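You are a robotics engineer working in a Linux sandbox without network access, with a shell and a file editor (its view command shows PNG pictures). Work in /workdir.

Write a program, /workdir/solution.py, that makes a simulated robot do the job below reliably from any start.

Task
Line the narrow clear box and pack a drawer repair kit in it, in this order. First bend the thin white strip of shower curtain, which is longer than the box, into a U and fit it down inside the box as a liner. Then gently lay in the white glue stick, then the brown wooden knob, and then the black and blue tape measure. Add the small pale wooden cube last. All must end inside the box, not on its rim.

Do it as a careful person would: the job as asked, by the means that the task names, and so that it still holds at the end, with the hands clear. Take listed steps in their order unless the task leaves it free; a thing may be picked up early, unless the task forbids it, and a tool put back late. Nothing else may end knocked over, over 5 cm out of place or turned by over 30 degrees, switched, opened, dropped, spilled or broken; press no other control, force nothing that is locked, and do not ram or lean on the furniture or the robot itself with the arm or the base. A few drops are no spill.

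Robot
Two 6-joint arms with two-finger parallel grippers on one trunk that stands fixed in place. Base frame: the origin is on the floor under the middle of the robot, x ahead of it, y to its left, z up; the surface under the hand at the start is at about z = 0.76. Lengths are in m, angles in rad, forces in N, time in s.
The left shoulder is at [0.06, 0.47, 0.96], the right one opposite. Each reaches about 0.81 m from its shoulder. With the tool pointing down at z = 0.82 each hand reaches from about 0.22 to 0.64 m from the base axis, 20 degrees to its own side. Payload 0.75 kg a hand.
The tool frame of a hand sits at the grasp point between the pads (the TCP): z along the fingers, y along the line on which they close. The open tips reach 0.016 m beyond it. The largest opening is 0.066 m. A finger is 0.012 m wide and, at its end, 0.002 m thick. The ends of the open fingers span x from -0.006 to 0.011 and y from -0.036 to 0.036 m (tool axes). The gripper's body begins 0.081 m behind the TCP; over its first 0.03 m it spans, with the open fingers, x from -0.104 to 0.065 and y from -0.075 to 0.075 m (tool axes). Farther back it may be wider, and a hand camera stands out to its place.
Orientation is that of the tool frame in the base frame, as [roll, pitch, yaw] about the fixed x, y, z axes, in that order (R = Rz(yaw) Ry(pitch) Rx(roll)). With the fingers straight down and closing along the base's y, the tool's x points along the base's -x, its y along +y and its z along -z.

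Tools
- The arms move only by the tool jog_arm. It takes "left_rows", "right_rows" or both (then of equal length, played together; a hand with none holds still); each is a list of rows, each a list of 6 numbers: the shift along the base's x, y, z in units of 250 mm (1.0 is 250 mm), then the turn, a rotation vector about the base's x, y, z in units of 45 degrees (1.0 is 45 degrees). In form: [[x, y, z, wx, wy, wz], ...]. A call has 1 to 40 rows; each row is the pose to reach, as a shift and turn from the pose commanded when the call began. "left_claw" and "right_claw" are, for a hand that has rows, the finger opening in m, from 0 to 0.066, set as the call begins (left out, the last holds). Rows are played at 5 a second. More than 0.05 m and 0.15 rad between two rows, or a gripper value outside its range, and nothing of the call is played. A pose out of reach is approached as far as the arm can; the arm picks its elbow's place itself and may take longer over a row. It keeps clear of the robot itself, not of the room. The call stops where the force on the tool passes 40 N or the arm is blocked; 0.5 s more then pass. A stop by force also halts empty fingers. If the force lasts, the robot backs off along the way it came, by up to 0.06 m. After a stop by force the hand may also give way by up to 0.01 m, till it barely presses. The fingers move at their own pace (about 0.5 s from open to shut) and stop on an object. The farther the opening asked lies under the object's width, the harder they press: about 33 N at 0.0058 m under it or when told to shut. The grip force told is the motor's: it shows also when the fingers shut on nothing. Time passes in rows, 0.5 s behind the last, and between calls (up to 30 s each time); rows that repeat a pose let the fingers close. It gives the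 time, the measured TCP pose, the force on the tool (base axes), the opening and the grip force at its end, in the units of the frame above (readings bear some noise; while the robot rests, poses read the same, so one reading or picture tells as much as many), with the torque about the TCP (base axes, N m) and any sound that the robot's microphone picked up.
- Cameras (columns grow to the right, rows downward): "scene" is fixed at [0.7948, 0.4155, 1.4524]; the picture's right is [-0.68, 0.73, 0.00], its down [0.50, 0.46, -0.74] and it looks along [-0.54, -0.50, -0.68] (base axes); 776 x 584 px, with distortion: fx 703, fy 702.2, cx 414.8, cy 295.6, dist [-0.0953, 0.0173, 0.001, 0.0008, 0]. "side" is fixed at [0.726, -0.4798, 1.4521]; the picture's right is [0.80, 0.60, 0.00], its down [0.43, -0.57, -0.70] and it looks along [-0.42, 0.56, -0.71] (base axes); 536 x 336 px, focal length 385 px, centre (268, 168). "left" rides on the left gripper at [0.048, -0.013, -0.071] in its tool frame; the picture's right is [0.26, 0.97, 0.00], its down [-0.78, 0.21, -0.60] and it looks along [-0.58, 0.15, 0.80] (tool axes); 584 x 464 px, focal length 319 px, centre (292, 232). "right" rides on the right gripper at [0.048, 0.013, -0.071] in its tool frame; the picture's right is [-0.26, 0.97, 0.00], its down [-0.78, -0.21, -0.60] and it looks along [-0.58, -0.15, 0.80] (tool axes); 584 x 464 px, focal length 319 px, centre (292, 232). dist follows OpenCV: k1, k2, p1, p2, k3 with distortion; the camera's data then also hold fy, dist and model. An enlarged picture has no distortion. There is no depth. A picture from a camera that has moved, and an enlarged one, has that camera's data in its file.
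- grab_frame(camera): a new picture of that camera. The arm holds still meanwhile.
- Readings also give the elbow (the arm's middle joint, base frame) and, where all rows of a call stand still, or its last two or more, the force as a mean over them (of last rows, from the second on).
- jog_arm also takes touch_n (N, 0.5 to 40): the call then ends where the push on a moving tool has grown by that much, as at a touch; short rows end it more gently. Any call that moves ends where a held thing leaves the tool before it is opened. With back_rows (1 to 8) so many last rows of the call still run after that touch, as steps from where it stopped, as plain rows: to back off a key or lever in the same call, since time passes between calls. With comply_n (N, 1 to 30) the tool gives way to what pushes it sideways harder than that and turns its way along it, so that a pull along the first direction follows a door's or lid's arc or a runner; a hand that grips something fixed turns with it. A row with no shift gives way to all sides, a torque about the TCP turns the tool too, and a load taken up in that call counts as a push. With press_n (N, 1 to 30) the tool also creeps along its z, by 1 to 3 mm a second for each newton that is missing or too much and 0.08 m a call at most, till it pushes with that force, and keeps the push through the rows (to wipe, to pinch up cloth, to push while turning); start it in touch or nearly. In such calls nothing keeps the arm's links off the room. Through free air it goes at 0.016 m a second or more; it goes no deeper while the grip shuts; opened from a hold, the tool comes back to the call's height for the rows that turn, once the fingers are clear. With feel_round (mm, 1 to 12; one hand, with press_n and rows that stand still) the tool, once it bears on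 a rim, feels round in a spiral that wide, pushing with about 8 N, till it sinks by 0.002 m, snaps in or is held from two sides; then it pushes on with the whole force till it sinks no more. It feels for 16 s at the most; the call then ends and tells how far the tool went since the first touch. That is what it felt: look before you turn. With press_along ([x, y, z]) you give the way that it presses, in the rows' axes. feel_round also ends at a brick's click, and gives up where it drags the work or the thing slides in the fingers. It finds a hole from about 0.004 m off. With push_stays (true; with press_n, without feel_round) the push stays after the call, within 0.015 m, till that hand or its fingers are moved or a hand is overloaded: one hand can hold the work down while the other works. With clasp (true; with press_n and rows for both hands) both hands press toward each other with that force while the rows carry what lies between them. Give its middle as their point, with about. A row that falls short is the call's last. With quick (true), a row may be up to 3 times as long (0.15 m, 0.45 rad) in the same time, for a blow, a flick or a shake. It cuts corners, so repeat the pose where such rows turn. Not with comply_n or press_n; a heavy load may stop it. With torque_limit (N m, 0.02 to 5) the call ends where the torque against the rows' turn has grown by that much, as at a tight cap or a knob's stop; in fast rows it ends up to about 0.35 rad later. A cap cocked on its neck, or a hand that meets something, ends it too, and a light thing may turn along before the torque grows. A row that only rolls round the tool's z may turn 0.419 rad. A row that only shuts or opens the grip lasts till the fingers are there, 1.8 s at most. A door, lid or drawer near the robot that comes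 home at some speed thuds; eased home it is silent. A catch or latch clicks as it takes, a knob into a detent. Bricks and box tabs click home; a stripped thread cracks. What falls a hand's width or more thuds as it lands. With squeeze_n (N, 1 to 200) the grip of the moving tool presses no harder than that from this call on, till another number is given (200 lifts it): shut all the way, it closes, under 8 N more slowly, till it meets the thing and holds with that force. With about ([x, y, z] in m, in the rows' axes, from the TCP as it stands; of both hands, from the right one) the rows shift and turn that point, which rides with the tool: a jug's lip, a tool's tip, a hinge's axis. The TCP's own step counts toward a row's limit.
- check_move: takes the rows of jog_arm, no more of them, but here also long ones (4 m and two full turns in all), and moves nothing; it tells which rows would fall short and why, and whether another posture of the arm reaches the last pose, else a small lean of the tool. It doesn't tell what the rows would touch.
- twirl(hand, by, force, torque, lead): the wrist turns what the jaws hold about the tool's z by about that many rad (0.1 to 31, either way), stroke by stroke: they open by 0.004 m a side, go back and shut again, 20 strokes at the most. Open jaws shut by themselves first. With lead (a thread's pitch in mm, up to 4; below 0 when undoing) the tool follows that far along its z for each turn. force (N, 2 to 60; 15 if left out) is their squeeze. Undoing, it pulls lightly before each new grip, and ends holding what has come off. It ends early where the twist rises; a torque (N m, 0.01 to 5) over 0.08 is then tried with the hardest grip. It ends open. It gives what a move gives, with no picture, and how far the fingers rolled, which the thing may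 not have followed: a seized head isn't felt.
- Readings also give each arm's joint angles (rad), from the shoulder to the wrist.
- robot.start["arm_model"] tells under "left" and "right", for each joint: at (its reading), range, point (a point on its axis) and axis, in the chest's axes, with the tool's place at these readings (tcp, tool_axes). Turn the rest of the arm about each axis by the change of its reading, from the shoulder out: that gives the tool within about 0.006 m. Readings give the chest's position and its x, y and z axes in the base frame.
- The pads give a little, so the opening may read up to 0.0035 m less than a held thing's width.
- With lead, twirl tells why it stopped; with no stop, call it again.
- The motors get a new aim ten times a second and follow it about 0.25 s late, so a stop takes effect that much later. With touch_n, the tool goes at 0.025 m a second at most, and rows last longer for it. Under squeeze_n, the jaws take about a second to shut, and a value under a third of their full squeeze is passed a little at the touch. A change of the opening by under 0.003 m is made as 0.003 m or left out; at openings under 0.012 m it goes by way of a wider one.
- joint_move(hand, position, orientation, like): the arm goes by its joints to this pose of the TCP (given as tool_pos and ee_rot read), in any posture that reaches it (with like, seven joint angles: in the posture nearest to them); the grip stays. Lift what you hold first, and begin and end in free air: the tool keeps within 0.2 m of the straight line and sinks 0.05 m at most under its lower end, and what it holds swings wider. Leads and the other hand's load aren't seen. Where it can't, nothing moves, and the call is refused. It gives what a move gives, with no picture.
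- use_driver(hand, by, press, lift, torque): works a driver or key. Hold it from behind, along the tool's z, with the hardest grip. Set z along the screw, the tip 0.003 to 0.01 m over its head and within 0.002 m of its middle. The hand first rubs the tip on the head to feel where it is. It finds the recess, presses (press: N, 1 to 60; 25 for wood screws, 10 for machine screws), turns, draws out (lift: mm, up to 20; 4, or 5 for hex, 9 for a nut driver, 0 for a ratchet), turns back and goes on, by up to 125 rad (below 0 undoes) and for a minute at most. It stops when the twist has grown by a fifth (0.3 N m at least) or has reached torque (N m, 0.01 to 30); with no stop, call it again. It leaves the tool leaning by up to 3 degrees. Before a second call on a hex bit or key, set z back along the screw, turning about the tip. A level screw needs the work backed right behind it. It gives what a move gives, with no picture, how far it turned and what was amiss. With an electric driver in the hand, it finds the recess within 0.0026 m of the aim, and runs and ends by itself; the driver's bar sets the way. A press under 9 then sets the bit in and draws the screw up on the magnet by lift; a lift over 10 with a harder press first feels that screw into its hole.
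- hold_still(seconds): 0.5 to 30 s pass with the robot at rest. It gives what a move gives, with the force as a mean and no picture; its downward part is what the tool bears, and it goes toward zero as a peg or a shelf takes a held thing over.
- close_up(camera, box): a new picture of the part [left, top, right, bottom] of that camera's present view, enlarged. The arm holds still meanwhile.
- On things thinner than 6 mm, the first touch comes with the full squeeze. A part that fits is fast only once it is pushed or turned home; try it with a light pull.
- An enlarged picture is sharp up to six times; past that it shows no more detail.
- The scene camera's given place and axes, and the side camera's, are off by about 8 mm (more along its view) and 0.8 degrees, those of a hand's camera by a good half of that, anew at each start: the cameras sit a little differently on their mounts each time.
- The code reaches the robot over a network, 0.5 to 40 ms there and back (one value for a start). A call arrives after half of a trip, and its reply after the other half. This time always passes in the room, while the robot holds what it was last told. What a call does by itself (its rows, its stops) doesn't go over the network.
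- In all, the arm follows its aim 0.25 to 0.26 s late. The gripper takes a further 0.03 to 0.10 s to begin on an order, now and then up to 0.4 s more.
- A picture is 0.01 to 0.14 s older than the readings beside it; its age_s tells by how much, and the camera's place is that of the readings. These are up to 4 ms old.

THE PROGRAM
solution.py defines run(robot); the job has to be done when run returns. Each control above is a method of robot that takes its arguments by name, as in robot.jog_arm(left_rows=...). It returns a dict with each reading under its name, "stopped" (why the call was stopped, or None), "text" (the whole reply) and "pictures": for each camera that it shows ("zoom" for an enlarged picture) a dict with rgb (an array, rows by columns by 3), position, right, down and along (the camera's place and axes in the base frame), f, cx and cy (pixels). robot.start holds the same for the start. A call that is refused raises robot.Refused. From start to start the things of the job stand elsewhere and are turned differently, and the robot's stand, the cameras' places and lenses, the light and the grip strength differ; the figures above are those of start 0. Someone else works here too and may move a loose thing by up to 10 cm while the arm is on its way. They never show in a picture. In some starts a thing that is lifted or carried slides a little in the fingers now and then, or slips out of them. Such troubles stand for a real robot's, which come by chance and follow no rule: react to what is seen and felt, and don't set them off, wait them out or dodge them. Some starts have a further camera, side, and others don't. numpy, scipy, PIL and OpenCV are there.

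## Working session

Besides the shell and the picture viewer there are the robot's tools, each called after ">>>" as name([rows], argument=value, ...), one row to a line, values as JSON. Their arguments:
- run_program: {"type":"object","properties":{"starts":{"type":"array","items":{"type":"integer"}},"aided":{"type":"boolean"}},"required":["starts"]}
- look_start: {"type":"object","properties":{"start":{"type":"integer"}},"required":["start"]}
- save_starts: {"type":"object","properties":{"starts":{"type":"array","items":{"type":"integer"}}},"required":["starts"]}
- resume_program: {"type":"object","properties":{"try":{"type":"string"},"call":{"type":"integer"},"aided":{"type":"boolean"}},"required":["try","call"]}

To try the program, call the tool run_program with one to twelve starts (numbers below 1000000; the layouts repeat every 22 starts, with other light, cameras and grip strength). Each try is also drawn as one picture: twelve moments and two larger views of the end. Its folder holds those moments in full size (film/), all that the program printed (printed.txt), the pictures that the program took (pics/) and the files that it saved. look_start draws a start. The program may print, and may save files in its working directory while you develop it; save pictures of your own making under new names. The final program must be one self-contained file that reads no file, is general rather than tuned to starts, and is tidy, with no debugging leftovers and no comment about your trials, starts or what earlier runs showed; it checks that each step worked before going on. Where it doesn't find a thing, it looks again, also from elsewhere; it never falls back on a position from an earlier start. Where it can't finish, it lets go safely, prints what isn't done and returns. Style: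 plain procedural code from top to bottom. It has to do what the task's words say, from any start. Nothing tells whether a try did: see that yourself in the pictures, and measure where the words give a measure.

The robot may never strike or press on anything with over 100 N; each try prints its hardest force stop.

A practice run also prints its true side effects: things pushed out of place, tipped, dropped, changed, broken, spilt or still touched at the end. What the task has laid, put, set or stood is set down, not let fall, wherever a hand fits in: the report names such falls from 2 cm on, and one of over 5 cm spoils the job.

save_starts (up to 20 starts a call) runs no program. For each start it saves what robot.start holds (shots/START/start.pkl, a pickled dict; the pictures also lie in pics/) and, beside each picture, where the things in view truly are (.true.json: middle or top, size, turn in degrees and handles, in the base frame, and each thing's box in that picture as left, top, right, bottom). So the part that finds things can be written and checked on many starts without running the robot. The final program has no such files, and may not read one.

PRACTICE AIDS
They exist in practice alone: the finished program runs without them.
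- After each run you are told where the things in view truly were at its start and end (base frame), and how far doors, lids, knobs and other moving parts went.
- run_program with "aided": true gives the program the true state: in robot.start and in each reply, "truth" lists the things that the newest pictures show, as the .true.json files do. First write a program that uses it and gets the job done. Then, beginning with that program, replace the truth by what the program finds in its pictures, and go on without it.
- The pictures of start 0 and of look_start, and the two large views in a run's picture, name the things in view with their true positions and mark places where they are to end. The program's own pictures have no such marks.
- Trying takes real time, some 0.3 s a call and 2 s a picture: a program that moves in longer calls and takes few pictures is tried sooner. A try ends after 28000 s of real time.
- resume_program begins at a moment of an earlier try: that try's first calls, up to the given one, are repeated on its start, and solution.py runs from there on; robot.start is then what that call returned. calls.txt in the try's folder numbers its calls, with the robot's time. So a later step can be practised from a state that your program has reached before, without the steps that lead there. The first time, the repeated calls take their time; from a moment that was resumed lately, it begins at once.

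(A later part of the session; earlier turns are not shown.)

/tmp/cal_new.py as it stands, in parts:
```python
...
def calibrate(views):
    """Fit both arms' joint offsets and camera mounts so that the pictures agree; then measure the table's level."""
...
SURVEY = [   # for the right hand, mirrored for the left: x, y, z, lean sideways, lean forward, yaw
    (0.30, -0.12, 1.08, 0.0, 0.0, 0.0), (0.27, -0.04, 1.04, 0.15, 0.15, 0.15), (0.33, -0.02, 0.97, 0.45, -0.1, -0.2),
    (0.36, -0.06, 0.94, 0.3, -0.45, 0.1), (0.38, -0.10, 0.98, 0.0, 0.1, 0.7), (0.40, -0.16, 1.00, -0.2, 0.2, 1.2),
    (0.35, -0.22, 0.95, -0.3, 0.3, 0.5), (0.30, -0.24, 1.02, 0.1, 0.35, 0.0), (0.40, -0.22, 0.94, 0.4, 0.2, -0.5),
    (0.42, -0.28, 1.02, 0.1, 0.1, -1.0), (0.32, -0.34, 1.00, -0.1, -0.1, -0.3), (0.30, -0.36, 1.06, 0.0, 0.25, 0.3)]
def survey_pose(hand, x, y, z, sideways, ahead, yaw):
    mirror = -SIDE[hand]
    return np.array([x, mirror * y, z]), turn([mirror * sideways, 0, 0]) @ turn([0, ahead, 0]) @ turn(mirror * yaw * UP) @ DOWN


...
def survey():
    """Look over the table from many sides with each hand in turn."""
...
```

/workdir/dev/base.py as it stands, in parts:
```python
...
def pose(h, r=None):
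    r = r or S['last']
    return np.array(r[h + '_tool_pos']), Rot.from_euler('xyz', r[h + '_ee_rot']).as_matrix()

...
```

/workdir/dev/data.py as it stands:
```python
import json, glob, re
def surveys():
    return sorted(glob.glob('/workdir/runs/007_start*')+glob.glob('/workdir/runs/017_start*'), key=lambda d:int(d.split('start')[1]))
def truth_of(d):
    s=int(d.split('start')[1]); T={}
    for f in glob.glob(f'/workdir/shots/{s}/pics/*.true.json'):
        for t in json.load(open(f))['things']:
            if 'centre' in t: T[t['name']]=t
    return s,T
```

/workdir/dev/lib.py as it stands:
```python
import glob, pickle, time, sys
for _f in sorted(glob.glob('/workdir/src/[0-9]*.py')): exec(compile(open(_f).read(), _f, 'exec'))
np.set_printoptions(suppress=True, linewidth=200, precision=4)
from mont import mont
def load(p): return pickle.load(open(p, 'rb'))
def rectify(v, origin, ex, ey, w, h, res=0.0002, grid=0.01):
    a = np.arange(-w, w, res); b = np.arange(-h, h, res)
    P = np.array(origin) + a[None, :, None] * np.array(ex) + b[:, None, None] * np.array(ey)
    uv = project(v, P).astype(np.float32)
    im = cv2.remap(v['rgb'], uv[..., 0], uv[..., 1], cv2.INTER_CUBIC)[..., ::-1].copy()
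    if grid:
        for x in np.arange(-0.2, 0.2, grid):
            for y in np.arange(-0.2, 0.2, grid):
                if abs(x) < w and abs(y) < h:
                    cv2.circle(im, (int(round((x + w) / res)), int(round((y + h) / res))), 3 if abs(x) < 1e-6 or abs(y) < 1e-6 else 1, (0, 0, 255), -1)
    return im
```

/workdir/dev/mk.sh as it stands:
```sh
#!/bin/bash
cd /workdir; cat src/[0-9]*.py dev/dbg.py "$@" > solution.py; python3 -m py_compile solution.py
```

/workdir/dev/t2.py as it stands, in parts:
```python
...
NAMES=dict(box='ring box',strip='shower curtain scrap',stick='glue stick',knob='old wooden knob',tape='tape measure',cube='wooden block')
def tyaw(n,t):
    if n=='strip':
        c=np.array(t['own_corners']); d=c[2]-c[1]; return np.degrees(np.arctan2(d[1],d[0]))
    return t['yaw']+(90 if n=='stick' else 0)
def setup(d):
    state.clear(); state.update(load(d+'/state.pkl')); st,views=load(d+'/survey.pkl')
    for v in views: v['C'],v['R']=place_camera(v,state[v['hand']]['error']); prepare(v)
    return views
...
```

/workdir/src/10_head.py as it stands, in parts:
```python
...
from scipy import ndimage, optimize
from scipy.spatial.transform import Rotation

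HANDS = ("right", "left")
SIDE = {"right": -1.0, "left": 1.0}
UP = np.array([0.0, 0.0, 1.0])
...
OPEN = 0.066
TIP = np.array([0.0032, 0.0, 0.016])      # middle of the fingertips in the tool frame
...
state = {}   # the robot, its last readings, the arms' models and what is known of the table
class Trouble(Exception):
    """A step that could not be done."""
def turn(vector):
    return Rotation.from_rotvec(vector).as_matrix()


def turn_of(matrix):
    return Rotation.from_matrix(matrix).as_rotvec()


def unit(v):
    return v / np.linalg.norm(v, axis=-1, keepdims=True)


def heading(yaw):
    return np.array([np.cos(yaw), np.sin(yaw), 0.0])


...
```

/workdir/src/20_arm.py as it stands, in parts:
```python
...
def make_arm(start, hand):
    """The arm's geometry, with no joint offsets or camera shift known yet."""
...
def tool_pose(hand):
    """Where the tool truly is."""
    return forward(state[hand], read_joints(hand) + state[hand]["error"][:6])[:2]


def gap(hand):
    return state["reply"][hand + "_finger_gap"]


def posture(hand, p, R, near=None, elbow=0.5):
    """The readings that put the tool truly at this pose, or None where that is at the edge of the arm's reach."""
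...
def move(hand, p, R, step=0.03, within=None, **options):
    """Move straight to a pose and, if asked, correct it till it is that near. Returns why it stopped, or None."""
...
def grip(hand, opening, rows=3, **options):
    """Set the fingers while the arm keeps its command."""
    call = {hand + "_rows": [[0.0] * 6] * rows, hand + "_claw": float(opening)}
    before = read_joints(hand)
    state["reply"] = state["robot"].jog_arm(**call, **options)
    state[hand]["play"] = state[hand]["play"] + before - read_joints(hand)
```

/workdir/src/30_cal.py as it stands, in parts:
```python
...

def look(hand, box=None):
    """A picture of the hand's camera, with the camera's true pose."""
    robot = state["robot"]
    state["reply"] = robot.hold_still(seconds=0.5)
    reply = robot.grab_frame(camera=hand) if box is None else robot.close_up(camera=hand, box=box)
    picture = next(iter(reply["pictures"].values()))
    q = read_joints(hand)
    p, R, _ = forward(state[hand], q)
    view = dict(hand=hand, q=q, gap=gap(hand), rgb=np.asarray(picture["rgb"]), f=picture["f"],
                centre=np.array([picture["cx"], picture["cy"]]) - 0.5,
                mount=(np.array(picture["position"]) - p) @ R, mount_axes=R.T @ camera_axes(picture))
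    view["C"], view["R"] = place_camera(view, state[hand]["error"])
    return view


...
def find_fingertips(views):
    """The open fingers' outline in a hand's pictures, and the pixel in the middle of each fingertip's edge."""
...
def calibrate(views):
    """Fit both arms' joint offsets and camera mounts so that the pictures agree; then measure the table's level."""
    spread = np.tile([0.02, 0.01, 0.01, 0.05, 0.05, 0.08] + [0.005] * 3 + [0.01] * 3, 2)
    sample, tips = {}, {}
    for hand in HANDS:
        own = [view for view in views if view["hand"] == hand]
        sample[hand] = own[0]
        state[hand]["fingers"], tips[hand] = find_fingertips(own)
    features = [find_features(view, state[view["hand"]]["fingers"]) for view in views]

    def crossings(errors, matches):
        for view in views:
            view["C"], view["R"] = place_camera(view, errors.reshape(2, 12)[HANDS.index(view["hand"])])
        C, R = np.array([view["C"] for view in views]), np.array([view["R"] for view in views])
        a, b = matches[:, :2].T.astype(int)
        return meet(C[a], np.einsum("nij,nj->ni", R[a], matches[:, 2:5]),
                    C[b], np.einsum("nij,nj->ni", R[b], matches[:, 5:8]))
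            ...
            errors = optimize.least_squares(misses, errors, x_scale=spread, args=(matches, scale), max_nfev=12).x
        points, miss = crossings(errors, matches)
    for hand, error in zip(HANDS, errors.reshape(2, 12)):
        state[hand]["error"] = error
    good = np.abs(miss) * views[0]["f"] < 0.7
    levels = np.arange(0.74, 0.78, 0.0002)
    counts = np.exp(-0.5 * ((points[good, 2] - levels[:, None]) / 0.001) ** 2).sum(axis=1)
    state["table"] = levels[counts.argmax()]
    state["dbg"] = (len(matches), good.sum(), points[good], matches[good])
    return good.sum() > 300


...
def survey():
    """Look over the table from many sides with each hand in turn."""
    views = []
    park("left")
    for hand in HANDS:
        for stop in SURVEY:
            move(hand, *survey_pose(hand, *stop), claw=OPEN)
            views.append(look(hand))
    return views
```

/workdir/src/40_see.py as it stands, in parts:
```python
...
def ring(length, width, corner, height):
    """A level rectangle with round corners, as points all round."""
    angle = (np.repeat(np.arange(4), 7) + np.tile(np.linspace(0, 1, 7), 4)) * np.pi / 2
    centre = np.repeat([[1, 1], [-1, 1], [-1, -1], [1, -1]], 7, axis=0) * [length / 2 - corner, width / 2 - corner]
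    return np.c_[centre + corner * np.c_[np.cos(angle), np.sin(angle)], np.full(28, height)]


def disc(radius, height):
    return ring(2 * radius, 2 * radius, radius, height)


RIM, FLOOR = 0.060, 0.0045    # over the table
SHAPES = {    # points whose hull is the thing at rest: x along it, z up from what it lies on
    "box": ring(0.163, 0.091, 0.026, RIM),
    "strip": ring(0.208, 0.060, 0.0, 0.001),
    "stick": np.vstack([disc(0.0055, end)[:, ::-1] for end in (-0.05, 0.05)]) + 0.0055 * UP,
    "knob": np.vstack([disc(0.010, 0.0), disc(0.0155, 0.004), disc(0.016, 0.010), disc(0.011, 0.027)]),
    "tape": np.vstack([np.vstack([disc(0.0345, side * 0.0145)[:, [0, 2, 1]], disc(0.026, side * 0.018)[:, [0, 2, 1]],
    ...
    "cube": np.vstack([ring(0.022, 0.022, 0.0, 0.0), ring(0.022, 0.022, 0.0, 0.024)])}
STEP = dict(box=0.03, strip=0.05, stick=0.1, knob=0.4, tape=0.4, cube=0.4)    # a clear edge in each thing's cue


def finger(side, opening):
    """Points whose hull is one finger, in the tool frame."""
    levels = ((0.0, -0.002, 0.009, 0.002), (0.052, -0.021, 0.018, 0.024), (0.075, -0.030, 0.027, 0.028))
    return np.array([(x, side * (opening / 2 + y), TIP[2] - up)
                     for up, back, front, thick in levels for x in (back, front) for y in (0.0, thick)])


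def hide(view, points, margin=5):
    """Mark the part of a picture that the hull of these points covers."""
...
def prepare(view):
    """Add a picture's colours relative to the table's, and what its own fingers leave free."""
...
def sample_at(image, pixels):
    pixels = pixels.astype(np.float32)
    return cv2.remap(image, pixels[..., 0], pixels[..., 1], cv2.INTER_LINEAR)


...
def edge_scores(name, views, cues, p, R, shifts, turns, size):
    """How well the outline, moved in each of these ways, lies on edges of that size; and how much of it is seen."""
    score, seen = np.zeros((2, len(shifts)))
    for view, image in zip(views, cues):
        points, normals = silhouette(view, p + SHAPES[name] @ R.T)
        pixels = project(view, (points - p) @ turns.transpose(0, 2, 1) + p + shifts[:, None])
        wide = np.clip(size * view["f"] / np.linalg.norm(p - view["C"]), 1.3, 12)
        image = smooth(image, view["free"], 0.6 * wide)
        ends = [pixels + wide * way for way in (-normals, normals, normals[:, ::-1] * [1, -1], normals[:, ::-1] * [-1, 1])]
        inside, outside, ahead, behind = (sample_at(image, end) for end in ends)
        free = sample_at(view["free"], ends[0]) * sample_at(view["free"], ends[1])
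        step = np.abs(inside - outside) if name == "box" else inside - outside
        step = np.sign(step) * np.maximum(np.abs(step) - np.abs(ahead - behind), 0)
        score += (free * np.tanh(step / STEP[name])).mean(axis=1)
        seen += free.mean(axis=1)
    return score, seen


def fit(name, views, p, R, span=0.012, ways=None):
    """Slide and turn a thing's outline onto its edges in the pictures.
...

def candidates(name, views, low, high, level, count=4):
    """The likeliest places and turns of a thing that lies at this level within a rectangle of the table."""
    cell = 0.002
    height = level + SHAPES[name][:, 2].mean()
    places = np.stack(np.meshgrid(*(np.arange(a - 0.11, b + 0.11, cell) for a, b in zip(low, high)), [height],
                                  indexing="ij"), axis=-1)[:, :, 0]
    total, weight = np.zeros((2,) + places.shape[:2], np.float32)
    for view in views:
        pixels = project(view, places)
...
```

```bash
cd /workdir; python3 - <<'E'
s=open('src/40_see.py').read()
s=s.replace('ring(0.163, 0.091, 0.026, RIM)','np.vstack([ring(0.162, 0.090, 0.025, 0.0565), ring(0.161, 0.089, 0.025, 0.0595)])')
s=s.replace('''        step = np.abs(inside - outside) if name == "box" else inside - outside
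''','''        step = inside - outside
        if name == "box":    # the clear rim shows as a step either way or as a thin dark line
            step = np.maximum(np.abs(step), 2 * (inside + outside - 2 * sample_at(image, pixels)))
''')
s=s.replace('''STEP = dict(box=0.03, strip=0.05, stick=0.1, knob=0.4, tape=0.4, cube=0.4)    # a clear edge in each thing's cue
''','''STEP = dict(box=0.03, strip=0.05, stick=0.1, knob=0.4, tape=0.4, cube=0.4)    # a plain edge in each thing's cue
CLEAR = dict(box=0.7, strip=0.5, stick=0.58, knob=0.45, tape=0.45, cube=0.5)  # share of the outline that has to show
''')
s+='''

def shows(name, found):
    return found["clear"] > CLEAR[name] and found["seen"] > 0.3


def find(name, views, low=(0.2, -0.56), high=(0.6, 0.46)):
    """The thing's pose within a rectangle of the table, or None where these pictures don't show it."""
    levels = state["table"] + np.array([0.0, BOARD] if name == "stick" else [0.0])
    fits = [fit(name, views, p, R) for level in levels for p, R in candidates(name, views, low, high, level)]
    fits = [found for found in fits if shows(name, found) and found["seen"] > 0.6]
    return max(fits, key=lambda found: found["clear"] * found["seen"] / (found["seen"] + 1), default=None)
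'''
s=s.replace('RIM, FLOOR = 0.060, 0.0045    # over the table','RIM, FLOOR, BOARD = 0.061, 0.0045, 0.009    # over the table')
s=s.replace('def candidates(name, views, low, high, level, count=4)','def candidates(name, views, low, high, level, count=5)')
open('src/40_see.py','w').write(s)

s=open('src/30_cal.py').read()
s=s.replace('''    state["dbg"] = (len(matches), good.sum(), points[good], matches[good])
''','').replace('''state[hand]["fingers"], tips[hand] = find_fingertips(own)''','''fingers[hand], tips[hand] = find_fingertips(own)''').replace('sample, tips = {}, {}','sample, fingers, tips = {}, {}, {}').replace('state[view["hand"]]["fingers"]','fingers[view["hand"]]')
s=s.replace('''def look(hand, box=None):''','''def take_picture(hand):''').replace('''    reply = robot.grab_frame(camera=hand) if box is None else robot.close_up(camera=hand, box=box)
    picture = next(iter(reply["pictures"].values()))
''','''    picture = robot.grab_frame(camera=hand)["pictures"][hand]
''').replace('views.append(look(hand))','views.append(take_picture(hand))')
open('src/30_cal.py','w').write(s)

s=open('src/10_head.py').read()
s=s.replace('from scipy.spatial.transform','from scipy.spatial import ConvexHull\nfrom scipy.spatial.transform')
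open('src/10_head.py','w').write(s)
E
cat > src/50_plan.py <<'E'


# ---------------------------------------------------------------- planning grips

GRIPS = {   # width in the fingers, room beside it when taking it, height of the grip, its depth in the fingers, like turns
    "stick": dict(width=0.010, room=0.020, height=0.0055, depth=0.003, turns=2),
    "knob": dict(width=0.021, room=0.022, height=0.026, depth=0.009, turns=24),
    "tape": dict(width=0.032, room=0.024, height=0.048, depth=0.012, turns=2),
    "cube": dict(width=0.022, room=0.022, height=0.015, depth=0.007, turns=4)}
RELEASE = 0.007     # the fingers open by this much to let go in the box
TRAVEL = 0.13       # height of the fingertips over the table on their way
BODY = [((-0.025, -0.075, -0.078), (0.025, 0.075, -0.078)), ((0.02, -0.035, -0.073), (0.058, 0.035, -0.073)),
        ((0.065, -0.035, -0.11), (0.065, 0.035, -0.083)), ((-0.098, -0.023, -0.089), (-0.02, 0.023, -0.089)),
        ((-0.118, -0.023, -0.13), (-0.118, 0.023, -0.11))]      # faces of the rail, the camera and the housing
FACES = {name: np.unique(ConvexHull(points).equations.round(5), axis=0) for name, points in dict(
    {name: SHAPES[name] for name in GRIPS}, box=np.vstack([ring(0.162, 0.090, 0.024, RIM), ring(0.162, 0.090, 0.024, 0.0)]),
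    hollow=np.vstack([ring(0.134, 0.062, 0.015, FLOOR), ring(0.160, 0.092, 0.023, 2 * RIM - FLOOR)])).items()}


def hand_points(opening):
    """Points all over the hand, in the tool frame."""
    parts = [np.mgrid[tuple(slice(a, b + 1e-6, (b - a) / np.ceil((b - a) / 0.008) if b > a else 1)
                            for a, b in zip(*face))].reshape(3, -1).T for face in BODY]
    for side in (-1, 1):
        tip, middle, root = finger(side, opening).reshape(3, 4, 3)
        parts += [np.linspace(tip, middle, 16).reshape(-1, 3), np.linspace(middle, root, 6).reshape(-1, 3)]
    return np.vstack(parts)


def clearance(points, things):
    """For each set of points, how near it comes to these things (up to 0.012 m)."""
    room = np.full(points.shape[:-1], 0.012)
    for name, thing in things.items():
        if name in FACES:
            local = (points - thing["p"]) @ thing["R"]
            near = np.all(np.abs(local) < np.abs(SHAPES[name]).max(axis=0) + 0.012, axis=-1)
            local = np.c_[local[near], np.ones(near.sum())]
            away = (local @ FACES[name].T).max(axis=1)
            if name == "box":
                away = np.maximum(away, -(local @ FACES["hollow"].T).max(axis=1))
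            room[near] = np.minimum(room[near], away)
    return room.min(axis=-1)


def tool_axes(yaw, lean=0.0):
    """Fingers down, with the camera's side toward this heading and the hand leaning that way."""
    return turn(yaw * UP) @ turn([0, lean, 0]) @ np.diag([1.0, -1.0, -1.0])


def grip_pose(name, lean, thing):
    """The tool's pose when it holds a thing that has this pose."""
    R = tool_axes(0.0, lean)
    p = GRIPS[name]["height"] * UP - R @ (TIP - GRIPS[name]["depth"] * UP)
    p[2] = max(p[2], 0.002 + 0.006 * abs(np.sin(lean)) - (R @ TIP)[2])
    return thing["p"] + thing["R"] @ p, thing["R"] @ R


def way_out(R):
    """The steepest way up that leaves a thing between the fingers untouched."""
    return unit(UP - R[:, 1] * R[2, 1])


def raised(p, R, height=TRAVEL):
    """This place of the tool, lifted till the fingertips are at least that high over the table."""
    return p + UP * max(0.0, state["table"] + height - (p + R @ TIP)[2])


def strain(hand, p, R):
    """A cost for how far a pose stretches or twists the arm; endless out of reach."""
    if np.linalg.norm(p - 0.2 * R[:, 2] - state[hand]["point"][1]) > 0.605:
        return np.inf
    q = posture(hand, p, R)
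    return np.inf if q is None else (max(0.0, 1.0 - q[2]) / 0.25) ** 2 + (q[5] / 2.2) ** 4


def best_grip(hand, name, lean, choices, opening, others):
    """Of these poses of a thing, the one at which the hand has the most room and ease; and its cost."""
    poses = [grip_pose(name, lean, choice) for choice in choices]
    points = np.array([p + hand_points(opening) @ R.T for p, R in poses[:1]])
    points = (points[0] - poses[0][0]) @ poses[0][1]
    points = np.array([p + points @ R.T for p, R in poses])
    ways = np.array([way_out(R) for _, R in poses])[:, None]
    room = np.min([clearance(points + rise * ways, others) for rise in (0.0, 0.02, 0.04)], axis=0)
    room = np.minimum(room, points[:, :-176, 2].min(axis=1) - state["table"] - 0.015)
    costs = np.where(room < -0.002, np.inf, (np.maximum(0.0, 0.008 - room) / 0.002) ** 2)
    costs += [choice.get("cost", 0.0) for choice in choices]
    best = dict(cost=np.inf)
    for k in np.argsort(costs):
        if costs[k] >= best["cost"]:
            break
        p, R = poses[k]
        cost = costs[k] + strain(hand, raised(p, R), R)
        if cost < best["cost"] and strain(hand, p, R) < np.inf:
            best = dict(choices[k], cost=cost, room=room[k])
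    return best


def spot(name, things, layout):
    """Where a thing is to go, in the box's frame: the stick along one wall, the knob at one end, the tape behind
    it, and the cube on the knob, as the floor is full by then."""
    end, side = layout
    if name == "stick":
        return np.array([0.0, side * 0.021, FLOOR])
    if name == "knob":
        return np.array([end * 0.039, -side * 0.004, FLOOR])
    knob = (things["knob"]["p"] - things["box"]["p"]) @ things["box"]["R"]
    if name == "tape":
        return np.array([-end * np.clip(0.058 - end * knob[0], 0.016, 0.027), -side * 0.004, FLOOR])
    return knob + 0.027 * UP


def goals(name, things, layout):
    """The poses in which a thing may be let go in the box."""
    rolls = dict(stick=np.arange(-0.5, 0.51, 0.1), knob=(-0.24, -0.12, 0.0, 0.12, 0.24)).get(name, (0.0,))
    turns = 24 if name == "cube" else GRIPS[name]["turns"]
    box, middle = things["box"], SHAPES[name][:, 2].mean() * UP
    choices = []
    for yaw, roll in itertools.product(np.arange(turns) * 2 * np.pi / turns, rolls):
        R = box["R"] @ turn(yaw * UP) @ turn([roll, 0, 0])
        choices.append(dict(p=box["p"] + box["R"] @ spot(name, things, layout) + middle - R @ middle + 0.001 * UP, R=R,
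                            cost=(roll / (0.5 if name == "stick" else 0.14)) ** 2))
    return choices


def plan_put(hand, name, lean, things, layout):
    others = {other: thing for other, thing in things.items() if other != name}
    return best_grip(hand, name, lean, goals(name, things, layout), GRIPS[name]["width"] + RELEASE, others)


def plan_take(hand, name, lean, things):
    thing, turns = things[name], GRIPS[name]["turns"]
    choices = [dict(p=thing["p"], R=thing["R"] @ turn(2 * np.pi * k / turns * UP)) for k in range(turns)]
    others = {other: thing for other, thing in things.items() if other != name}
    plans = []
    for share in (1.0, 0.5):
        opening = GRIPS[name]["width"] + share * GRIPS[name]["room"]
        take = best_grip(hand, name, lean, choices, opening, others)
        plans.append(dict(take, opening=opening, cost=take["cost"] + 6 * (1 - share)))
    return min(plans, key=lambda take: take["cost"])


def plan_move(name, things, layout):
    """The hand, its lean, and the poses at which it best takes a thing and lets it go in the box."""
    best = dict(cost=np.inf)
    for lean, hand in itertools.product((0.15, 0.3, 0.0, 0.45, -0.15, 0.6, -0.3, 0.75, -0.45, -0.6), HANDS):
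        cost = ((lean - 0.15) / 0.35) ** 2
        if cost < best["cost"]:
            take = plan_take(hand, name, lean, things)
            if cost + take["cost"] < best["cost"]:
                put = plan_put(hand, name, lean, things, layout)
                if cost + take["cost"] + put["cost"] < best["cost"]:
                    best = dict(cost=cost + take["cost"] + put["cost"], hand=hand, lean=lean, take=take, put=put)
    return best


def packing_cost(names, layout):
    """How awkward it would be to put these things in, one after another."""
    things, total = dict(state["things"]), 0.0
    for name in names:
        total += min(plan_move(name, things, layout)["cost"], 100.0)
        box = things["box"]
        things[name] = dict(p=box["p"] + box["R"] @ spot(name, things, layout), R=box["R"])
    return total
E
python3 - <<'E'
s=open('/workdir/src/50_plan.py').read()
s=s.replace('''    points = np.array([p + hand_points(opening) @ R.T for p, R in poses[:1]])
    points = (points[0] - poses[0][0]) @ poses[0][1]
    points = np.array([p + points @ R.T for p, R in poses])
''','''    shell = hand_points(opening)
    points = np.array([p + shell @ R.T for p, R in poses])
''').replace("points[:, :-176, 2]","points[:, shell[:, 2] < -0.06, 2]")
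open('/workdir/src/50_plan.py','w').write(s)
E
cat > dev/t7.py <<'E'
from t2 import *
views=setup('/workdir/runs/007_start0')
for s in range(int(sys.argv[1]),22,2):
    _,T=truth_of('start%d'%s); th={}
    for n in NAMES:
        t=T[NAMES[n]]; y=tyaw(n,t)
        if n=='box': y=y%180
        th[n]=dict(p=np.r_[t['centre'][:2],state['table']+(0.009 if n=='stick' else 0)],R=turn(np.radians(y)*UP))
    state['things']=th; t0=time.time()
    C={l:packing_cost(GRIPS,l) for l in itertools.product((1,-1),(1,-1))}; l=min(C,key=C.get)
    o='%2d %s %s t%.0f'%(s,np.round(list(C.values()),0),l,time.time()-t0); things=dict(th)
    for n in GRIPS:
        p=plan_move(n,things,l)
        if p['cost']<1e9:
            R=p['put']['R']; o+=' | %s %s c%.1f l%.2f rm %.0f %.0f y%.0f r%.2f'%(n,p['hand'][0],p['cost'],p['lean'],p['take']['room']*1e3,p['put']['room']*1e3,np.degrees(np.arctan2(R[1,0],R[0,0])),R[2,1])
        box=things['box']; things[n]=dict(p=box["p"] + box["R"] @ spot(n, things, l), R=box["R"])
    print(o,flush=True)
E
cd dev; export OMP_NUM_THREADS=1 OPENBLAS_NUM_THREADS=1; python3 t7.py 0 > /tmp/o0 & python3 t7.py 1 > /tmp/o1; wait; cat /tmp/o0 /tmp/o1
```

```text
 0 [28. 26. 25. 25.] (-1, -1) t6 | stick r c17.0 l0.00 rm 12 -0 y-90 r0.30 | knob l c3.0 l0.15 rm 12 7 y180 r0.12 | tape l c4.6 l0.00 rm 12 4 y90 r0.00 | cube r c0.3 l0.15 rm 12 7 y-90 r0.00
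 2 [28. 26. 26. 25.] (-1, -1) t6 | stick l c17.0 l0.00 rm 12 -0 y83 r-0.30 | knob l c2.7 l0.15 rm 12 7 y173 r0.12 | tape l c5.0 l0.00 rm 12 4 y83 r0.00 | cube r c0.3 l0.15 rm 12 7 y-97 r0.00
 4 [52. 53. 38. 39.] (-1, 1) t8 | stick r c18.9 l0.30 rm 12 -0 y-90 r-0.30 | knob l c7.3 l0.45 rm 12 7 y150 r0.24 | tape l c11.0 l0.45 rm 12 2 y90 r0.00 | cube r c0.3 l0.15 rm 12 7 y-90 r0.00
 6 [28. 27. 26. 25.] (-1, -1) t6 | stick r c17.0 l0.00 rm 12 -0 y-90 r0.30 | knob l c3.0 l0.15 rm 12 7 y180 r0.12 | tape l c4.8 l0.00 rm 12 4 y90 r0.00 | cube r c0.3 l0.15 rm 12 7 y-90 r0.00
 8 [36. 39. 30. 30.] (-1, 1) t9 | stick r c17.9 l0.15 rm 12 -0 y-80 r-0.30 | knob l c4.4 l0.45 rm 12 7 y160 r0.24 | tape l c7.0 l0.30 rm 12 3 y100 r0.00 | cube r c0.3 l0.15 rm 12 7 y-80 r0.00
10 [33. 31. 31. 28.] (-1, -1) t7 | stick r c16.6 l0.00 rm 12 -0 y-76 r0.30 | knob l c3.9 l0.30 rm 11 8 y179 r0.24 | tape l c6.8 l0.15 rm 12 3 y104 r0.00 | cube r c0.3 l0.15 rm 12 7 y-76 r0.00
12 [37. 39. 33. 31.] (-1, -1) t8 | stick l c17.6 l0.15 rm 12 -0 y100 r-0.30 | knob l c3.5 l0.30 rm 12 8 y175 r0.24 | tape l c7.1 l0.15 rm 12 3 y100 r0.00 | cube r c2.5 l0.30 rm 12 6 y-80 r0.00
14 [27. 30. 23. 23.] (-1, 1) t6 | stick l c17.4 l0.15 rm 12 -0 y102 r0.30 | knob l c1.0 l0.30 rm 12 8 y177 r0.12 | tape l c3.6 l0.00 rm 12 4 y102 r0.00 | cube r c0.6 l0.30 rm 12 7 y-93 r0.00
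16 [44. 50. 28. 28.] (-1, -1) t5 | stick l c16.7 l0.00 rm 12 -0 y84 r-0.30 | knob l c1.1 l0.15 rm 12 7 y174 r0.12 | tape l c3.7 l0.00 rm 12 4 y84 r0.00 | cube r c6.3 l0.45 rm 12 4 y-96 r0.00
18 [26. 28. 22. 22.] (-1, -1) t5 | stick l c16.6 l0.00 rm 12 -0 y93 r-0.30 | knob l c1.0 l0.00 rm 12 8 y-177 r0.12 | tape l c3.6 l0.00 rm 12 4 y93 r0.00 | cube r c1.0 l0.30 rm 12 6 y-87 r0.00
20 [32. 35. 26. 25.] (-1, -1) t6 | stick l c16.7 l0.00 rm 12 -0 y90 r-0.30 | knob l c1.8 l0.15 rm 12 7 y180 r0.12 | tape l c4.2 l0.00 rm 12 4 y90 r0.00 | cube r c2.5 l0.30 rm 12 6 y-90 r0.00
 1 [28. 26. 25. 25.] (-1, -1) t6 | stick r c17.0 l0.00 rm 12 -0 y-90 r0.30 | knob l c3.0 l0.15 rm 12 7 y180 r0.12 | tape l c4.6 l0.00 rm 12 4 y90 r0.00 | cube r c0.3 l0.15 rm 12 7 y-90 r0.00
 3 [27. 27. 24. 23.] (-1, -1) t6 | stick l c16.7 l0.00 rm 12 -0 y97 r-0.30 | knob l c1.9 l0.15 rm 12 7 y-173 r0.12 | tape l c3.8 l0.00 rm 12 4 y97 r0.00 | cube r c0.4 l0.15 rm 12 7 y-83 r0.00
 5 [31. 29. 30. 27.] (-1, -1) t9 | stick r c16.7 l0.00 rm 12 -0 y-82 r0.30 | knob l c3.5 l0.30 rm 12 8 y173 r0.24 | tape l c6.5 l0.15 rm 12 3 y98 r0.00 | cube r c0.3 l0.15 rm 12 7 y-82 r0.00
 7 [28. 26. 25. 25.] (-1, -1) t6 | stick r c17.0 l0.00 rm 12 -0 y-90 r0.30 | knob l c3.0 l0.15 rm 12 7 y180 r0.12 | tape l c4.6 l0.00 rm 12 4 y90 r0.00 | cube r c0.3 l0.15 rm 12 7 y-90 r0.00
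 9 [25. 26. 22. 22.] (-1, -1) t6 | stick l c16.6 l0.00 rm 12 -0 y90 r-0.30 | knob l c1.1 l0.00 rm 12 8 y180 r0.12 | tape l c3.6 l0.00 rm 12 4 y90 r0.00 | cube r c0.6 l0.30 rm 12 7 y-75 r0.00
11 [29. 27. 26. 25.] (-1, -1) t6 | stick l c17.1 l0.00 rm 12 -0 y88 r-0.30 | knob l c3.0 l0.15 rm 12 7 y178 r0.12 | tape l c4.9 l0.00 rm 12 4 y88 r0.00 | cube r c0.3 l0.15 rm 12 7 y-92 r0.00
13 [28. 26. 25. 25.] (-1, -1) t6 | stick r c17.0 l0.00 rm 12 -0 y-90 r0.30 | knob l c3.0 l0.15 rm 10 7 y180 r0.12 | tape l c4.6 l0.00 rm 12 4 y90 r0.00 | cube r c0.3 l0.15 rm 12 7 y-90 r0.00
15 [35. 33. 31. 29.] (-1, -1) t8 | stick r c16.7 l0.00 rm 12 -0 y-97 r0.30 | knob l c4.5 l0.30 rm 12 8 y158 r0.24 | tape l c7.7 l0.30 rm 12 3 y83 r0.00 | cube r c0.3 l0.15 rm 12 7 y-97 r0.00
17 [28. 26. 25. 25.] (-1, -1) t6 | stick r c17.0 l0.00 rm 12 -0 y-90 r0.30 | knob l c3.0 l0.15 rm 12 7 y180 r0.12 | tape l c4.6 l0.00 rm 12 4 y90 r0.00 | cube r c0.3 l0.15 rm 12 7 y-90 r0.00
19 [28. 26. 25. 25.] (-1, -1) t6 | stick r c17.0 l0.00 rm 12 -0 y-90 r0.30 | knob l c3.0 l0.15 rm 12 7 y180 r0.12 | tape l c4.6 l0.00 rm 12 4 y90 r0.00 | cube r c0.3 l0.15 rm 12 7 y-90 r0.00
21 [34. 32. 31. 28.] (-1, -1) t6 | stick r c16.8 l0.00 rm 12 -0 y-83 r0.30 | knob l c3.9 l0.30 rm 10 8 y172 r0.24 | tape l c6.8 l0.30 rm 12 3 y97 r0.00 | cube r c0.3 l0.15 rm 12 7 y-83 r0.00
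```

```bash
cd /workdir; sed -i 's/side \* 0.021, FLOOR/side * 0.018, FLOOR/; s/"tape": dict(width=0.032, room=0.024, height=0.048/"tape": dict(width=0.032, room=0.024, height=0.050/' src/50_plan.py
cat > src/60_job.py <<'E'


# ---------------------------------------------------------------- moving about and keeping track

def other(hand):
    return HANDS[1 - HANDS.index(hand)]


def go(hand, p, R, **options):
    stopped = move(hand, p, R, **options)
    if stopped:
        raise Trouble("the %s arm was stopped: %s" % (hand, stopped))


def travel(hand, p, R, **options):
    """Go to a pose by way of a height that clears everything on the table."""
    at, axes = tool_pose(hand)
    if raised(at, axes)[2] > at[2] + 0.01:
        go(hand, raised(at, axes), axes, step=0.02)
    go(hand, raised(p, R), R, **options)


def viewpoint(target, yaw, height, slant):
    """The upright tool's pose from which its camera looks down on a target from that side."""
    return (np.r_[target[:2], state["table"] + height] + heading(yaw) * ((height + 0.04) * np.tan(slant) - 0.048),
            tool_axes(yaw))


def stand_by(hand, work):
    """Put the free hand out of the other's way, where it has the box in view."""
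    box = state["things"]["box"]["p"]
    y = SIDE[hand] * (max(SIDE[hand] * work[1], SIDE[hand] * box[1], -0.03) + 0.27)
    p = np.array([np.clip(box[0] - 0.03, 0.34, 0.42), y, state["table"] + 0.27])
    if np.linalg.norm(tool_pose(hand)[0] - p) > 0.03:
        travel(hand, p, tool_axes(np.arctan2(*(p - box)[1::-1])), claw=OPEN)


def look(hand):
    """A picture for finding things in, with the other hand marked as in the way."""
    view = prepare(take_picture(hand))
    p, R = tool_pose(other(hand))
    body = np.vstack([np.reshape(BODY, (-1, 3)), np.reshape(BODY, (-1, 3)) * [-1, -1, 1] * [0.3, 1, 1], disc(0.05, -0.26)])
    for part in (finger(-1, gap(other(hand))), finger(1, gap(other(hand))), body):
        hide(view, p + part @ R.T)
    return view


def without(views, things):
    """The same pictures with these things marked as in the way."""
    views = [dict(view, free=view["free"].copy()) for view in views]
    for view, (name, thing) in itertools.product(views, things.items()):
        hide(view, thing["p"] + SHAPES[name] @ thing["R"].T)
    return views


def carried(thing, old, new):
    """A thing's pose after what it rides on has gone from one pose to another."""
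    R = new["R"] @ old["R"].T
    return dict(thing, p=new["p"] + R @ (thing["p"] - old["p"]), R=R @ thing["R"])


def note(name, found):
    """Keep a thing's pose; what lies in the box moves with it."""
    things = state["things"]
    if name == "box" and name in things:
        if found["R"][:, 0] @ things[name]["R"][:, 0] < 0:
            found = dict(found, R=found["R"] @ turn(np.pi * UP))
        for packed in state["packed"]:
            things[packed] = carried(things[packed], things[name], found)
    things[name] = dict(p=found["p"], R=found["R"])


def still_there(name, views):
    """Whether the pictures show a thing about where it was; its pose is brought up to date."""
    thing = state["things"][name]
    if name == "box":
        views = without(views, {each: state["things"][each] for each in GRIPS if each in state["things"]})
    found = fit(name, views, thing["p"], thing["R"])
    if shows(name, found):
        note(name, found)
    return shows(name, found)


def search(name, hands):
    """Look for a thing from one side after another, first round where it last was, then all over the table."""
    last = state["things"].get(name, dict(p=np.array([0.4, 0.0, 0.0])))["p"]
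    targets = [last] + [np.array([0.38, y, 0.0]) for y in sorted((-0.35, -0.12, 0.12, 0.35), key=lambda y: abs(y - last[1]))]
    views = []
    for target in targets:
        hand = min(hands, key=lambda each: -SIDE[each] * target[1])
        if other(hand) in hands:
            travel(other(hand), *survey_pose(other(hand), *SURVEY[-1]))
        for yaw in SIDE[hand] * np.array([1.6, 2.6, 0.6]):
            p, R = viewpoint(target, yaw, 0.24, 0.6)
            if p[0] > 0.22 and strain(hand, p, R) < np.inf and np.linalg.norm(p - tool_pose(other(hand))[0]) > 0.22:
                travel(hand, p, R, claw=OPEN)
                views.append(look(hand))
                found = len(views) > 1 and (find(name, views, last[:2] - 0.13, last[:2] + 0.13) or find(name, views))
                if found:
                    return note(name, found)
    raise Trouble("the %s is not to be seen" % name)


def find_box_again(hand):
    """Draw the loaded hand back and let the free one look for the box."""
    at, axes = tool_pose(hand)
    go(hand, raised(at, axes, 0.27 if state["held"] == "strip" else TRAVEL), axes, step=0.015)
    at = tool_pose(hand)[0]
    go(hand, np.array([0.36, at[1] + SIDE[hand] * 0.17, at[2]]), axes)
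    search("box", [other(hand)])
    stand_by(other(hand), state["things"]["box"]["p"])


# ---------------------------------------------------------------- the liner

PINCH = 0.03    # opening from which the strip is gathered up
DRAPE = [   # the fingertips' way along the box, their height over the table, and how far the hand tilts back
    (0.09, 0.26, 1.05), (0.09, 0.21, 1.05), (0.05, 0.17, 0.87), (0.02, 0.13, 0.61), (-0.01, 0.09, 0.44),
    (-0.04, 0.068, 0.26), (-0.058, 0.049, 0.09)]


def at_tips(tips, R):
    return tips - R @ TIP, R


def pinch_pose(end, flip, lean):
    """The tool's pose for gathering up one end of the strip, with the fingertips on the table."""
    strip = state["things"]["strip"]
    along = end * strip["R"][:, 0]
    R = tool_axes(np.arctan2(along[1], along[0]) + flip * np.pi / 2, lean)
    return at_tips(strip["p"] - along * (0.098 - PINCH / 2) + 0.005 * abs(np.sin(lean)) * UP, R)


def drape_poses(hand, flip, lean):
    """The poses that hang the strip's free end past the box's far rim and draw it back down into a U; and their cost."""
    box = state["things"]["box"]
    away = -SIDE[hand] * np.sign(box["R"][1, 0]) * box["R"][:, 0]
    R = tool_axes(np.arctan2(away[1], away[0]) + flip * np.pi / 2, lean)
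    poses, total = [], 0.0
    for along, height, tilt in DRAPE:
        options = [(at_tips(box["p"] + along * away + height * UP, turn(np.cross(away, UP) * (tilt + more)) @ R), more)
                   for more in (0.0, 0.15, 0.3, 0.45)]
        costs = [strain(hand, *pose) + (more / 0.2) ** 2 for pose, more in options]
        poses.append(options[np.argmin(costs)][0])
        total += min(costs) / 3
        if total == np.inf:
            break
    return poses, total


def hang_pose(hand, end, flip, lean):
    p, R = pinch_pose(end, flip, lean)
    return p + 0.26 * UP + 0.08 * end * state["things"]["strip"]["R"][:, 0], R


def plan_liner():
    """The hand, the strip's end, the side of the hand's camera and the lean with which the lining goes best."""
    best, plan, shell = np.inf, None, hand_points(PINCH)
    for hand, end, flip, lean in itertools.product(HANDS, (1, -1), (1, -1), (0.35, 0.2, 0.5, 0.65, -0.2, -0.35)):
        p, R = pinch_pose(end, flip, lean)
        room = clearance(p + shell @ R.T, state["things"])
        cost = ((lean - 0.35) / 0.2) ** 2 + (max(0.0, 0.008 - room) / 0.002) ** 2 + strain(hand, p, R)
        if cost < best and room > 0:
            cost += strain(hand, *hang_pose(hand, end, flip, lean)) / 3 + drape_poses(hand, flip, lean)[1]
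            if cost < best:
                best, plan = cost, (hand, end, flip, lean)
    if plan is None:
        raise Trouble("no arm reaches both the strip and the box")
    return plan


def pinch_strip(hand, end, flip, lean):
    """Gather up the strip's end and lift it till it hangs. False if it was not where it had been seen."""
    stand_by(other(hand), state["things"]["strip"]["p"])
    travel(hand, *pinch_pose(end, flip, lean), claw=PINCH)
    for rise in (0.09, 0.03):
        p, R = pinch_pose(end, flip, lean)
        go(hand, p + rise * UP, R, within=0.003)
        if not still_there("strip", [look(hand), look(other(hand))]):
            return False
    p, R = pinch_pose(end, flip, lean)
    go(hand, p + 0.015 * UP, R, within=0.0015, step=0.015)
    go(hand, p - 0.005 * UP, R, step=0.005, pressing=True)
    grip(hand, 0.0, rows=6)
    if gap(hand) < 0.0004:
        grip(hand, PINCH)
        return False
    state["held"] = "strip"
    top = hang_pose(hand, end, flip, lean)[0]
    go(hand, p + 0.25 * (top - p), R, step=0.015)
    go(hand, top, R, step=0.02)
    return True


def drape(hand, flip, lean):
    """Lower the hanging strip into the box. False if the box was not where it had been seen."""
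    for k in range(len(DRAPE)):
        poses, cost = drape_poses(hand, flip, lean)
        if cost == np.inf:
            raise Trouble("the box is out of the %s arm's reach" % hand)
        go(hand, *poses[k], step=0.02 if k == 0 else 0.009, within=0.003 if k in (0, 4, 6) else None)
        if k in (0, 4, 5) and not still_there("box", [look(other(hand))]):
            return False
    return True


def line_box():
    for _ in range(4):
        hand, end, flip, lean = plan_liner()
        if pinch_strip(hand, end, flip, lean):
            break
        travel(hand, *tool_pose(hand))
        search("strip", HANDS)
    else:
        raise Trouble("the strip could not be taken")
    stand_by(other(hand), state["things"]["box"]["p"])
    for _ in range(3):
        if drape(hand, flip, lean):
            break
        find_box_again(hand)
    else:
        raise Trouble("the box does not stay in its place")
    grip(hand, 0.012, rows=4)
    state["held"] = None
    del state["things"]["strip"]
    at, axes = tool_pose(hand)
    go(hand, at + 0.04 * UP, axes, step=0.008)
    inspect(hand)


# ---------------------------------------------------------------- packing

def inspect(hand):
    """Two pictures of the box, one of them from above by this hand; the box's pose is brought up to date."""
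    box = state["things"]["box"]
    along = SIDE[hand] * np.sign(box["R"][1, 0]) * box["R"][:, 0]
    poses = [viewpoint(box["p"], np.arctan2(along[1], along[0]), 0.17, slant) for slant in (0.4, 0.55, 0.7, 0.85)]
    travel(hand, *next((pose for pose in poses if strain(hand, *pose) < 3), poses[-1]), claw=OPEN)
    views = [look(hand), look(other(hand))]
    if not still_there("box", views):
        search("box", HANDS)
    return views


def take(name, plan):
    """Grip a thing and lift it. False if it was not where it had been seen."""
    hand, lean, things = plan["hand"], plan["lean"], state["things"]
    stand_by(other(hand), things[name]["p"])
    note(name, plan["take"])
    p, R = grip_pose(name, lean, things[name])
    travel(hand, p, R, claw=plan["take"]["opening"])
    rise = SHAPES[name][:, 2].max() - GRIPS[name]["height"] + GRIPS[name]["depth"] + 0.015
    for _ in range(2):
        if not still_there(name, [look(hand)]):
            return False
        p, R = grip_pose(name, lean, things[name])
        go(hand, p + rise * UP, R, within=0.0015, step=0.02)
    go(hand, p, R, within=0.0015, step=0.008)
    grip(hand, 0.0, rows=5)
    if abs(gap(hand) - GRIPS[name]["width"]) > 0.005:
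        grip(hand, plan["take"]["opening"])
        return False
    state["held"] = name
    go(hand, raised(p, R), R, step=0.02)
    return True


def put(name, hand, lean):
    """Lower the held thing into the box and let it go. False if the box was not where it had been seen."""
    things = state["things"]
    goal, box = plan_put(hand, name, lean, things, state["layout"]), things["box"]
    if goal["cost"] == np.inf:
        raise Trouble("the %s's place is out of the %s arm's reach" % (name, hand))
    p, R = grip_pose(name, lean, goal)
    travel(hand, p + 0.07 * way_out(R), R)
    for rise in (0.068, 0.068, 0.014):
        things[name] = carried(goal, box, things["box"])
        p, R = grip_pose(name, lean, things[name])
        things[name]["p"] = things[name]["p"] + rise * way_out(R)
        go(hand, p + rise * way_out(R), R, within=0.0012, step=0.012)
        if not still_there("box", [look(other(hand)), look(hand)]):
            return False
    go(hand, p, R, within=0.002, step=0.006)
    things[name]["p"] = things[name]["p"] - rise * way_out(R)
    things[name]["R"] = box["R"]
    grip(hand, gap(hand) + RELEASE, rows=4)
    state["held"] = None
    state["packed"].append(name)
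    go(hand, p + 0.07 * way_out(R), R, step=0.012)
    return True


def pack(name):
    for _ in range(4):
        plan = plan_move(name, state["things"], state["layout"])
        if plan["cost"] == np.inf:
            raise Trouble("no arm can bring the %s into the box" % name)
        hand = plan["hand"]
        if take(name, plan):
            break
        travel(hand, *tool_pose(hand))
        search(name, HANDS)
    else:
        raise Trouble("the %s could not be taken" % name)
    stand_by(other(hand), state["things"]["box"]["p"])
    for _ in range(3):
        if put(name, hand, plan["lean"]):
            break
        find_box_again(hand)
    else:
        raise Trouble("the box does not stay in its place")
    views = inspect(hand)
    if name != "stick":
        thing = state["things"][name]
        found = fit(name, views, thing["p"], thing["R"])
        if shows(name, found):
            note(name, found)


def run(robot):
    state.update(robot=robot, reply=robot.start, things={}, packed=[], held=None)
    for hand in HANDS:
        state[hand] = make_arm(robot.start, hand)
    views = survey()
    if not calibrate(views):
        raise Trouble("the arms could not be calibrated")
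    views = [prepare(view) for view in views]
    for name in SHAPES:
        found = find(name, views)
        if found:
            note(name, found)
    for name in SHAPES:
        if name not in state["things"]:
            search(name, HANDS)
    line_box()
    state["layout"] = min(itertools.product((1, -1), repeat=2), key=lambda layout: packing_cost(GRIPS, layout))
    for name in GRIPS:
        pack(name)
    for hand in HANDS:
        stand_by(hand, state["things"]["box"]["p"])
E
cat > dev/dbg.py <<'E'


import pickle, time, os, traceback
np.set_printoptions(suppress=True, linewidth=200, precision=4)
LOG = open("log.txt", "w")
TRUE = dict(box="ring box", strip="shower curtain scrap", stick="glue stick", knob="old wooden knob", tape="tape measure", cube="wooden block")
def log(*a):
    print(*a, file=LOG); LOG.flush()
def dump(name, o):
    pickle.dump(o, open(name, "wb"))
def snap():
    return {k: v for k, v in state.items() if k not in ("robot", "reply")}
class Spy:
    def __init__(s, r): s.r, s.n, s.start, s.truth = r, 0, r.start, None
    def __getattr__(s, k):
        if k == "Refused": return s.r.Refused
        def f(**a):
            s.n += 1; r = getattr(s.r, k)(**a)
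            if "truth" in r and k == "grab_frame": s.truth = {t["name"]: t for t in r["truth"] if "centre" in t}
            if r.get("stopped"): log("STOP call", s.n, r["stopped"], "|", " ".join(l for l in r["text"].split("\n") if not l.startswith(("left_", "right_", "chest", "time_s"))))
            elif "sound" in r["text"] or "microphone" in r["text"] or "heard" in r["text"]: log("SOUND call", s.n, " ".join(l for l in r["text"].split("\n") if not l.startswith(("left_", "right_", "chest", "time_s"))))
            return r
        return f
def wrap(name, show):
    g = globals()[name]
    def f(*a, **k):
        r = g(*a, **k); show(r, *a, **k); return r
    globals()[name] = f
def yaw_of(R): return np.degrees(np.arctan2(R[1, 0], R[0, 0]))
def _move(s, hand, p, R, *a, **k):
    if "table" not in state: return
    at, ax = tool_pose(hand)
    log("  move", hand[0], (p + R @ TIP - state["table"] * UP).round(3), "err", ((at - p) * 1e3).round(1), "%.1f" % np.degrees(np.linalg.norm(turn_of(ax @ R.T))), "F", np.round(state["reply"][hand + "_contact_force"]), "gap", gap(hand), "#%d" % state["robot"].n, s or "")
wrap("move", _move)
wrap("grip", lambda r, hand, o, **k: log("  grip", hand[0], "%.4f" % o, "gap", gap(hand), "#%d" % state["robot"].n))
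COUNT = [0]
def _look(v, hand):
    COUNT[0] += 1; v["id"] = COUNT[0]; T = state["robot"].truth
    dump("v%03d.pkl" % COUNT[0], dict({k: x for k, x in v.items() if k not in ("colour", "free")}, free=np.packbits(v["free"] > 0), truth=T, things={k: dict(x) for k, x in state["things"].items()}, held=state["held"], tools={h: tool_pose(h) + (gap(h),) for h in HANDS}, call=state["robot"].n))
    o = ""
    if T:
        for n in ("box", state["held"]):
            t = T.get(TRUE.get(n))
            if t and n != "strip": o += " %s %s y%s t%s" % (n, t["centre"], t["yaw"], t["tilt"])
    log("  look", COUNT[0], hand[0], o)
wrap("look", _look)
_fit = fit
def fit(name, views, p, R, *a, **k):
    f = _fit(name, views, p, R, *a, **k)
    if not QUIET[0]: log("  fit", name, [v.get("id") for v in views][:6], f["p"].round(4), "y%.1f" % yaw_of(f["R"]), "moved", ((f["p"] - p) * 1e3).round(1), "clear %.2f seen %.2f" % (f["clear"], f["seen"]))
    return f
QUIET = [False]
_find = find
def find(name, views, *a):
    QUIET[0] = True; f = _find(name, views, *a); QUIET[0] = False
    log("find", name, len(views), f and (f["p"].round(4), round(yaw_of(f["R"]), 1), round(f["clear"], 2), round(f["seen"], 1)))
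    return f
def announce(name, before=lambda *a: ""):
    g = globals()[name]
    def f(*a, **k):
        log(name.upper(), before(*a), "#%d" % state["robot"].n)
        r = g(*a, **k)
        if isinstance(r, (bool, np.bool_, tuple, str)): log(name.upper(), "->", r)
        return r
    globals()[name] = f
for _n in ("plan_liner", "pinch_strip", "drape", "find_box_again", "inspect"): announce(_n)
announce("search", lambda n, *a: n); announce("put", lambda *a: a[:3])
announce("take", lambda n, p: (n, p["hand"], p["lean"], "cost %.1f room %.4f %.4f" % (p["cost"], p["take"]["room"], p["put"]["room"]), state["layout"]))
def _pack(n):
    dump("state_%s.pkl" % n, snap()); return n
announce("pack", _pack); announce("line_box", lambda: _pack("strip"))
def _cal(ok, views): dump("survey.pkl", (None, views)); dump("state.pkl", snap())
wrap("calibrate", _cal)
_run = run
def run(robot):
    try: _run(Spy(robot))
    except Exception: log(traceback.format_exc()); print(traceback.format_exc()[-300:])
    log("END", state["reply"]["time_s"])
E
dev/mk.sh
```

```text
(no output)
```

>>> run_program(starts=[0], aided=true)

```text
start 0: the program ran to its end; ended at 261 s after 228 calls; force stops 0; side effects: none; picture: runs/018_start0/film.png
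truly, at the start (base frame, m): shower curtain scrap middle [0.37, -0.2, 0.761], its own corners [[0.264, -0.178, 0.76], [0.268, -0.238, 0.76], [0.476, -0.222, 0.76], [0.472, -0.162, 0.76]], 100% lying open; ring box top [0.4, 0.0, 0.764], turned -90.0 degrees; glue stick middle [0.28, 0.0, 0.774], turned 0.0 degrees; old wooden knob middle [0.42, 0.259, 0.773], turned -31.0 degrees; tape measure middle [0.333, 0.239, 0.793], turned -162.0 degrees; wooden block middle [0.459, -0.262, 0.772], turned -40.0 degrees; ring box middle [0.4, 0.0, 0.79], turned -90.0 degrees; trial board middle [0.28, 0.0, 0.764], turned -90.0 degrees; gem cluster middle [0.524, -0.178, 0.763], turned -15.0 degrees; gem cluster middle [0.552, -0.116, 0.763], turned -70.0 degrees; clear gem middle [0.528, 0.063, 0.767], turned -137.0 degrees; clear gem middle [0.549, 0.047, 0.767], turned -8.0 degrees; gem cluster middle [0.537, -0.337, 0.763], turned 40.0 degrees; clear gem middle [0.536, 0.088, 0.767], turned 155.0 degrees; white dish middle [0.555, 0.075, 0.773], turned -90.0 degrees; clear gem middle [0.557, 0.071, 0.767], turned -133.0 degrees
truly, at the end (base frame, m): shower curtain scrap middle [0.384, -0.195, 0.762], its own corners [[0.28, -0.169, 0.76], [0.282, -0.229, 0.76], [0.484, -0.219, 0.772], [0.483, -0.161, 0.76]], 100% lying open; ring box top [0.399, -0.002, 0.764], turned -91.0 degrees; glue stick middle [0.381, -0.014, 0.769], turned 0.0 degrees; old wooden knob middle [0.404, -0.043, 0.777], turned -17.0 degrees; tape measure middle [0.318, 0.274, 0.776], turned 180.0 degrees; wooden block middle [0.459, -0.262, 0.772], turned -40.0 degrees; ring box middle [0.399, -0.002, 0.79], turned -91.0 degrees; orange gem middle [0.53, 0.242, 0.767], turned 91.0 degrees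; black gem middle [0.532, 0.205, 0.767], turned 67.0 degrees; black gem middle [0.552, 0.231, 0.767], turned -136.0 degrees; blue dish middle [0.555, 0.225, 0.773], turned -90.0 degrees; orange gem middle [0.559, 0.209, 0.767], turned -83.0 degrees; blue gem middle [0.563, 0.252, 0.767], turned -90.0 degrees; black gem middle [0.579, 0.223, 0.767], turned 165.0 degrees; clear gem middle [0.536, 0.088, 0.767], turned 155.0 degrees; trial board middle [0.278, -0.007, 0.764], turned -90.0 degrees
0.02)
    ~~^^^^^^^^^^^^^^^^^^^^^^^^^^^^^^^^^^
  File "solution.py", line 710, in go
    raise Trouble("the %s arm was stopped: %s" % (hand, stopped))
<run_path>.Trouble: the left arm was stopped: stopped in row 5 (left hand): the held thing left the tool; the commanded pose is now the measured one
```

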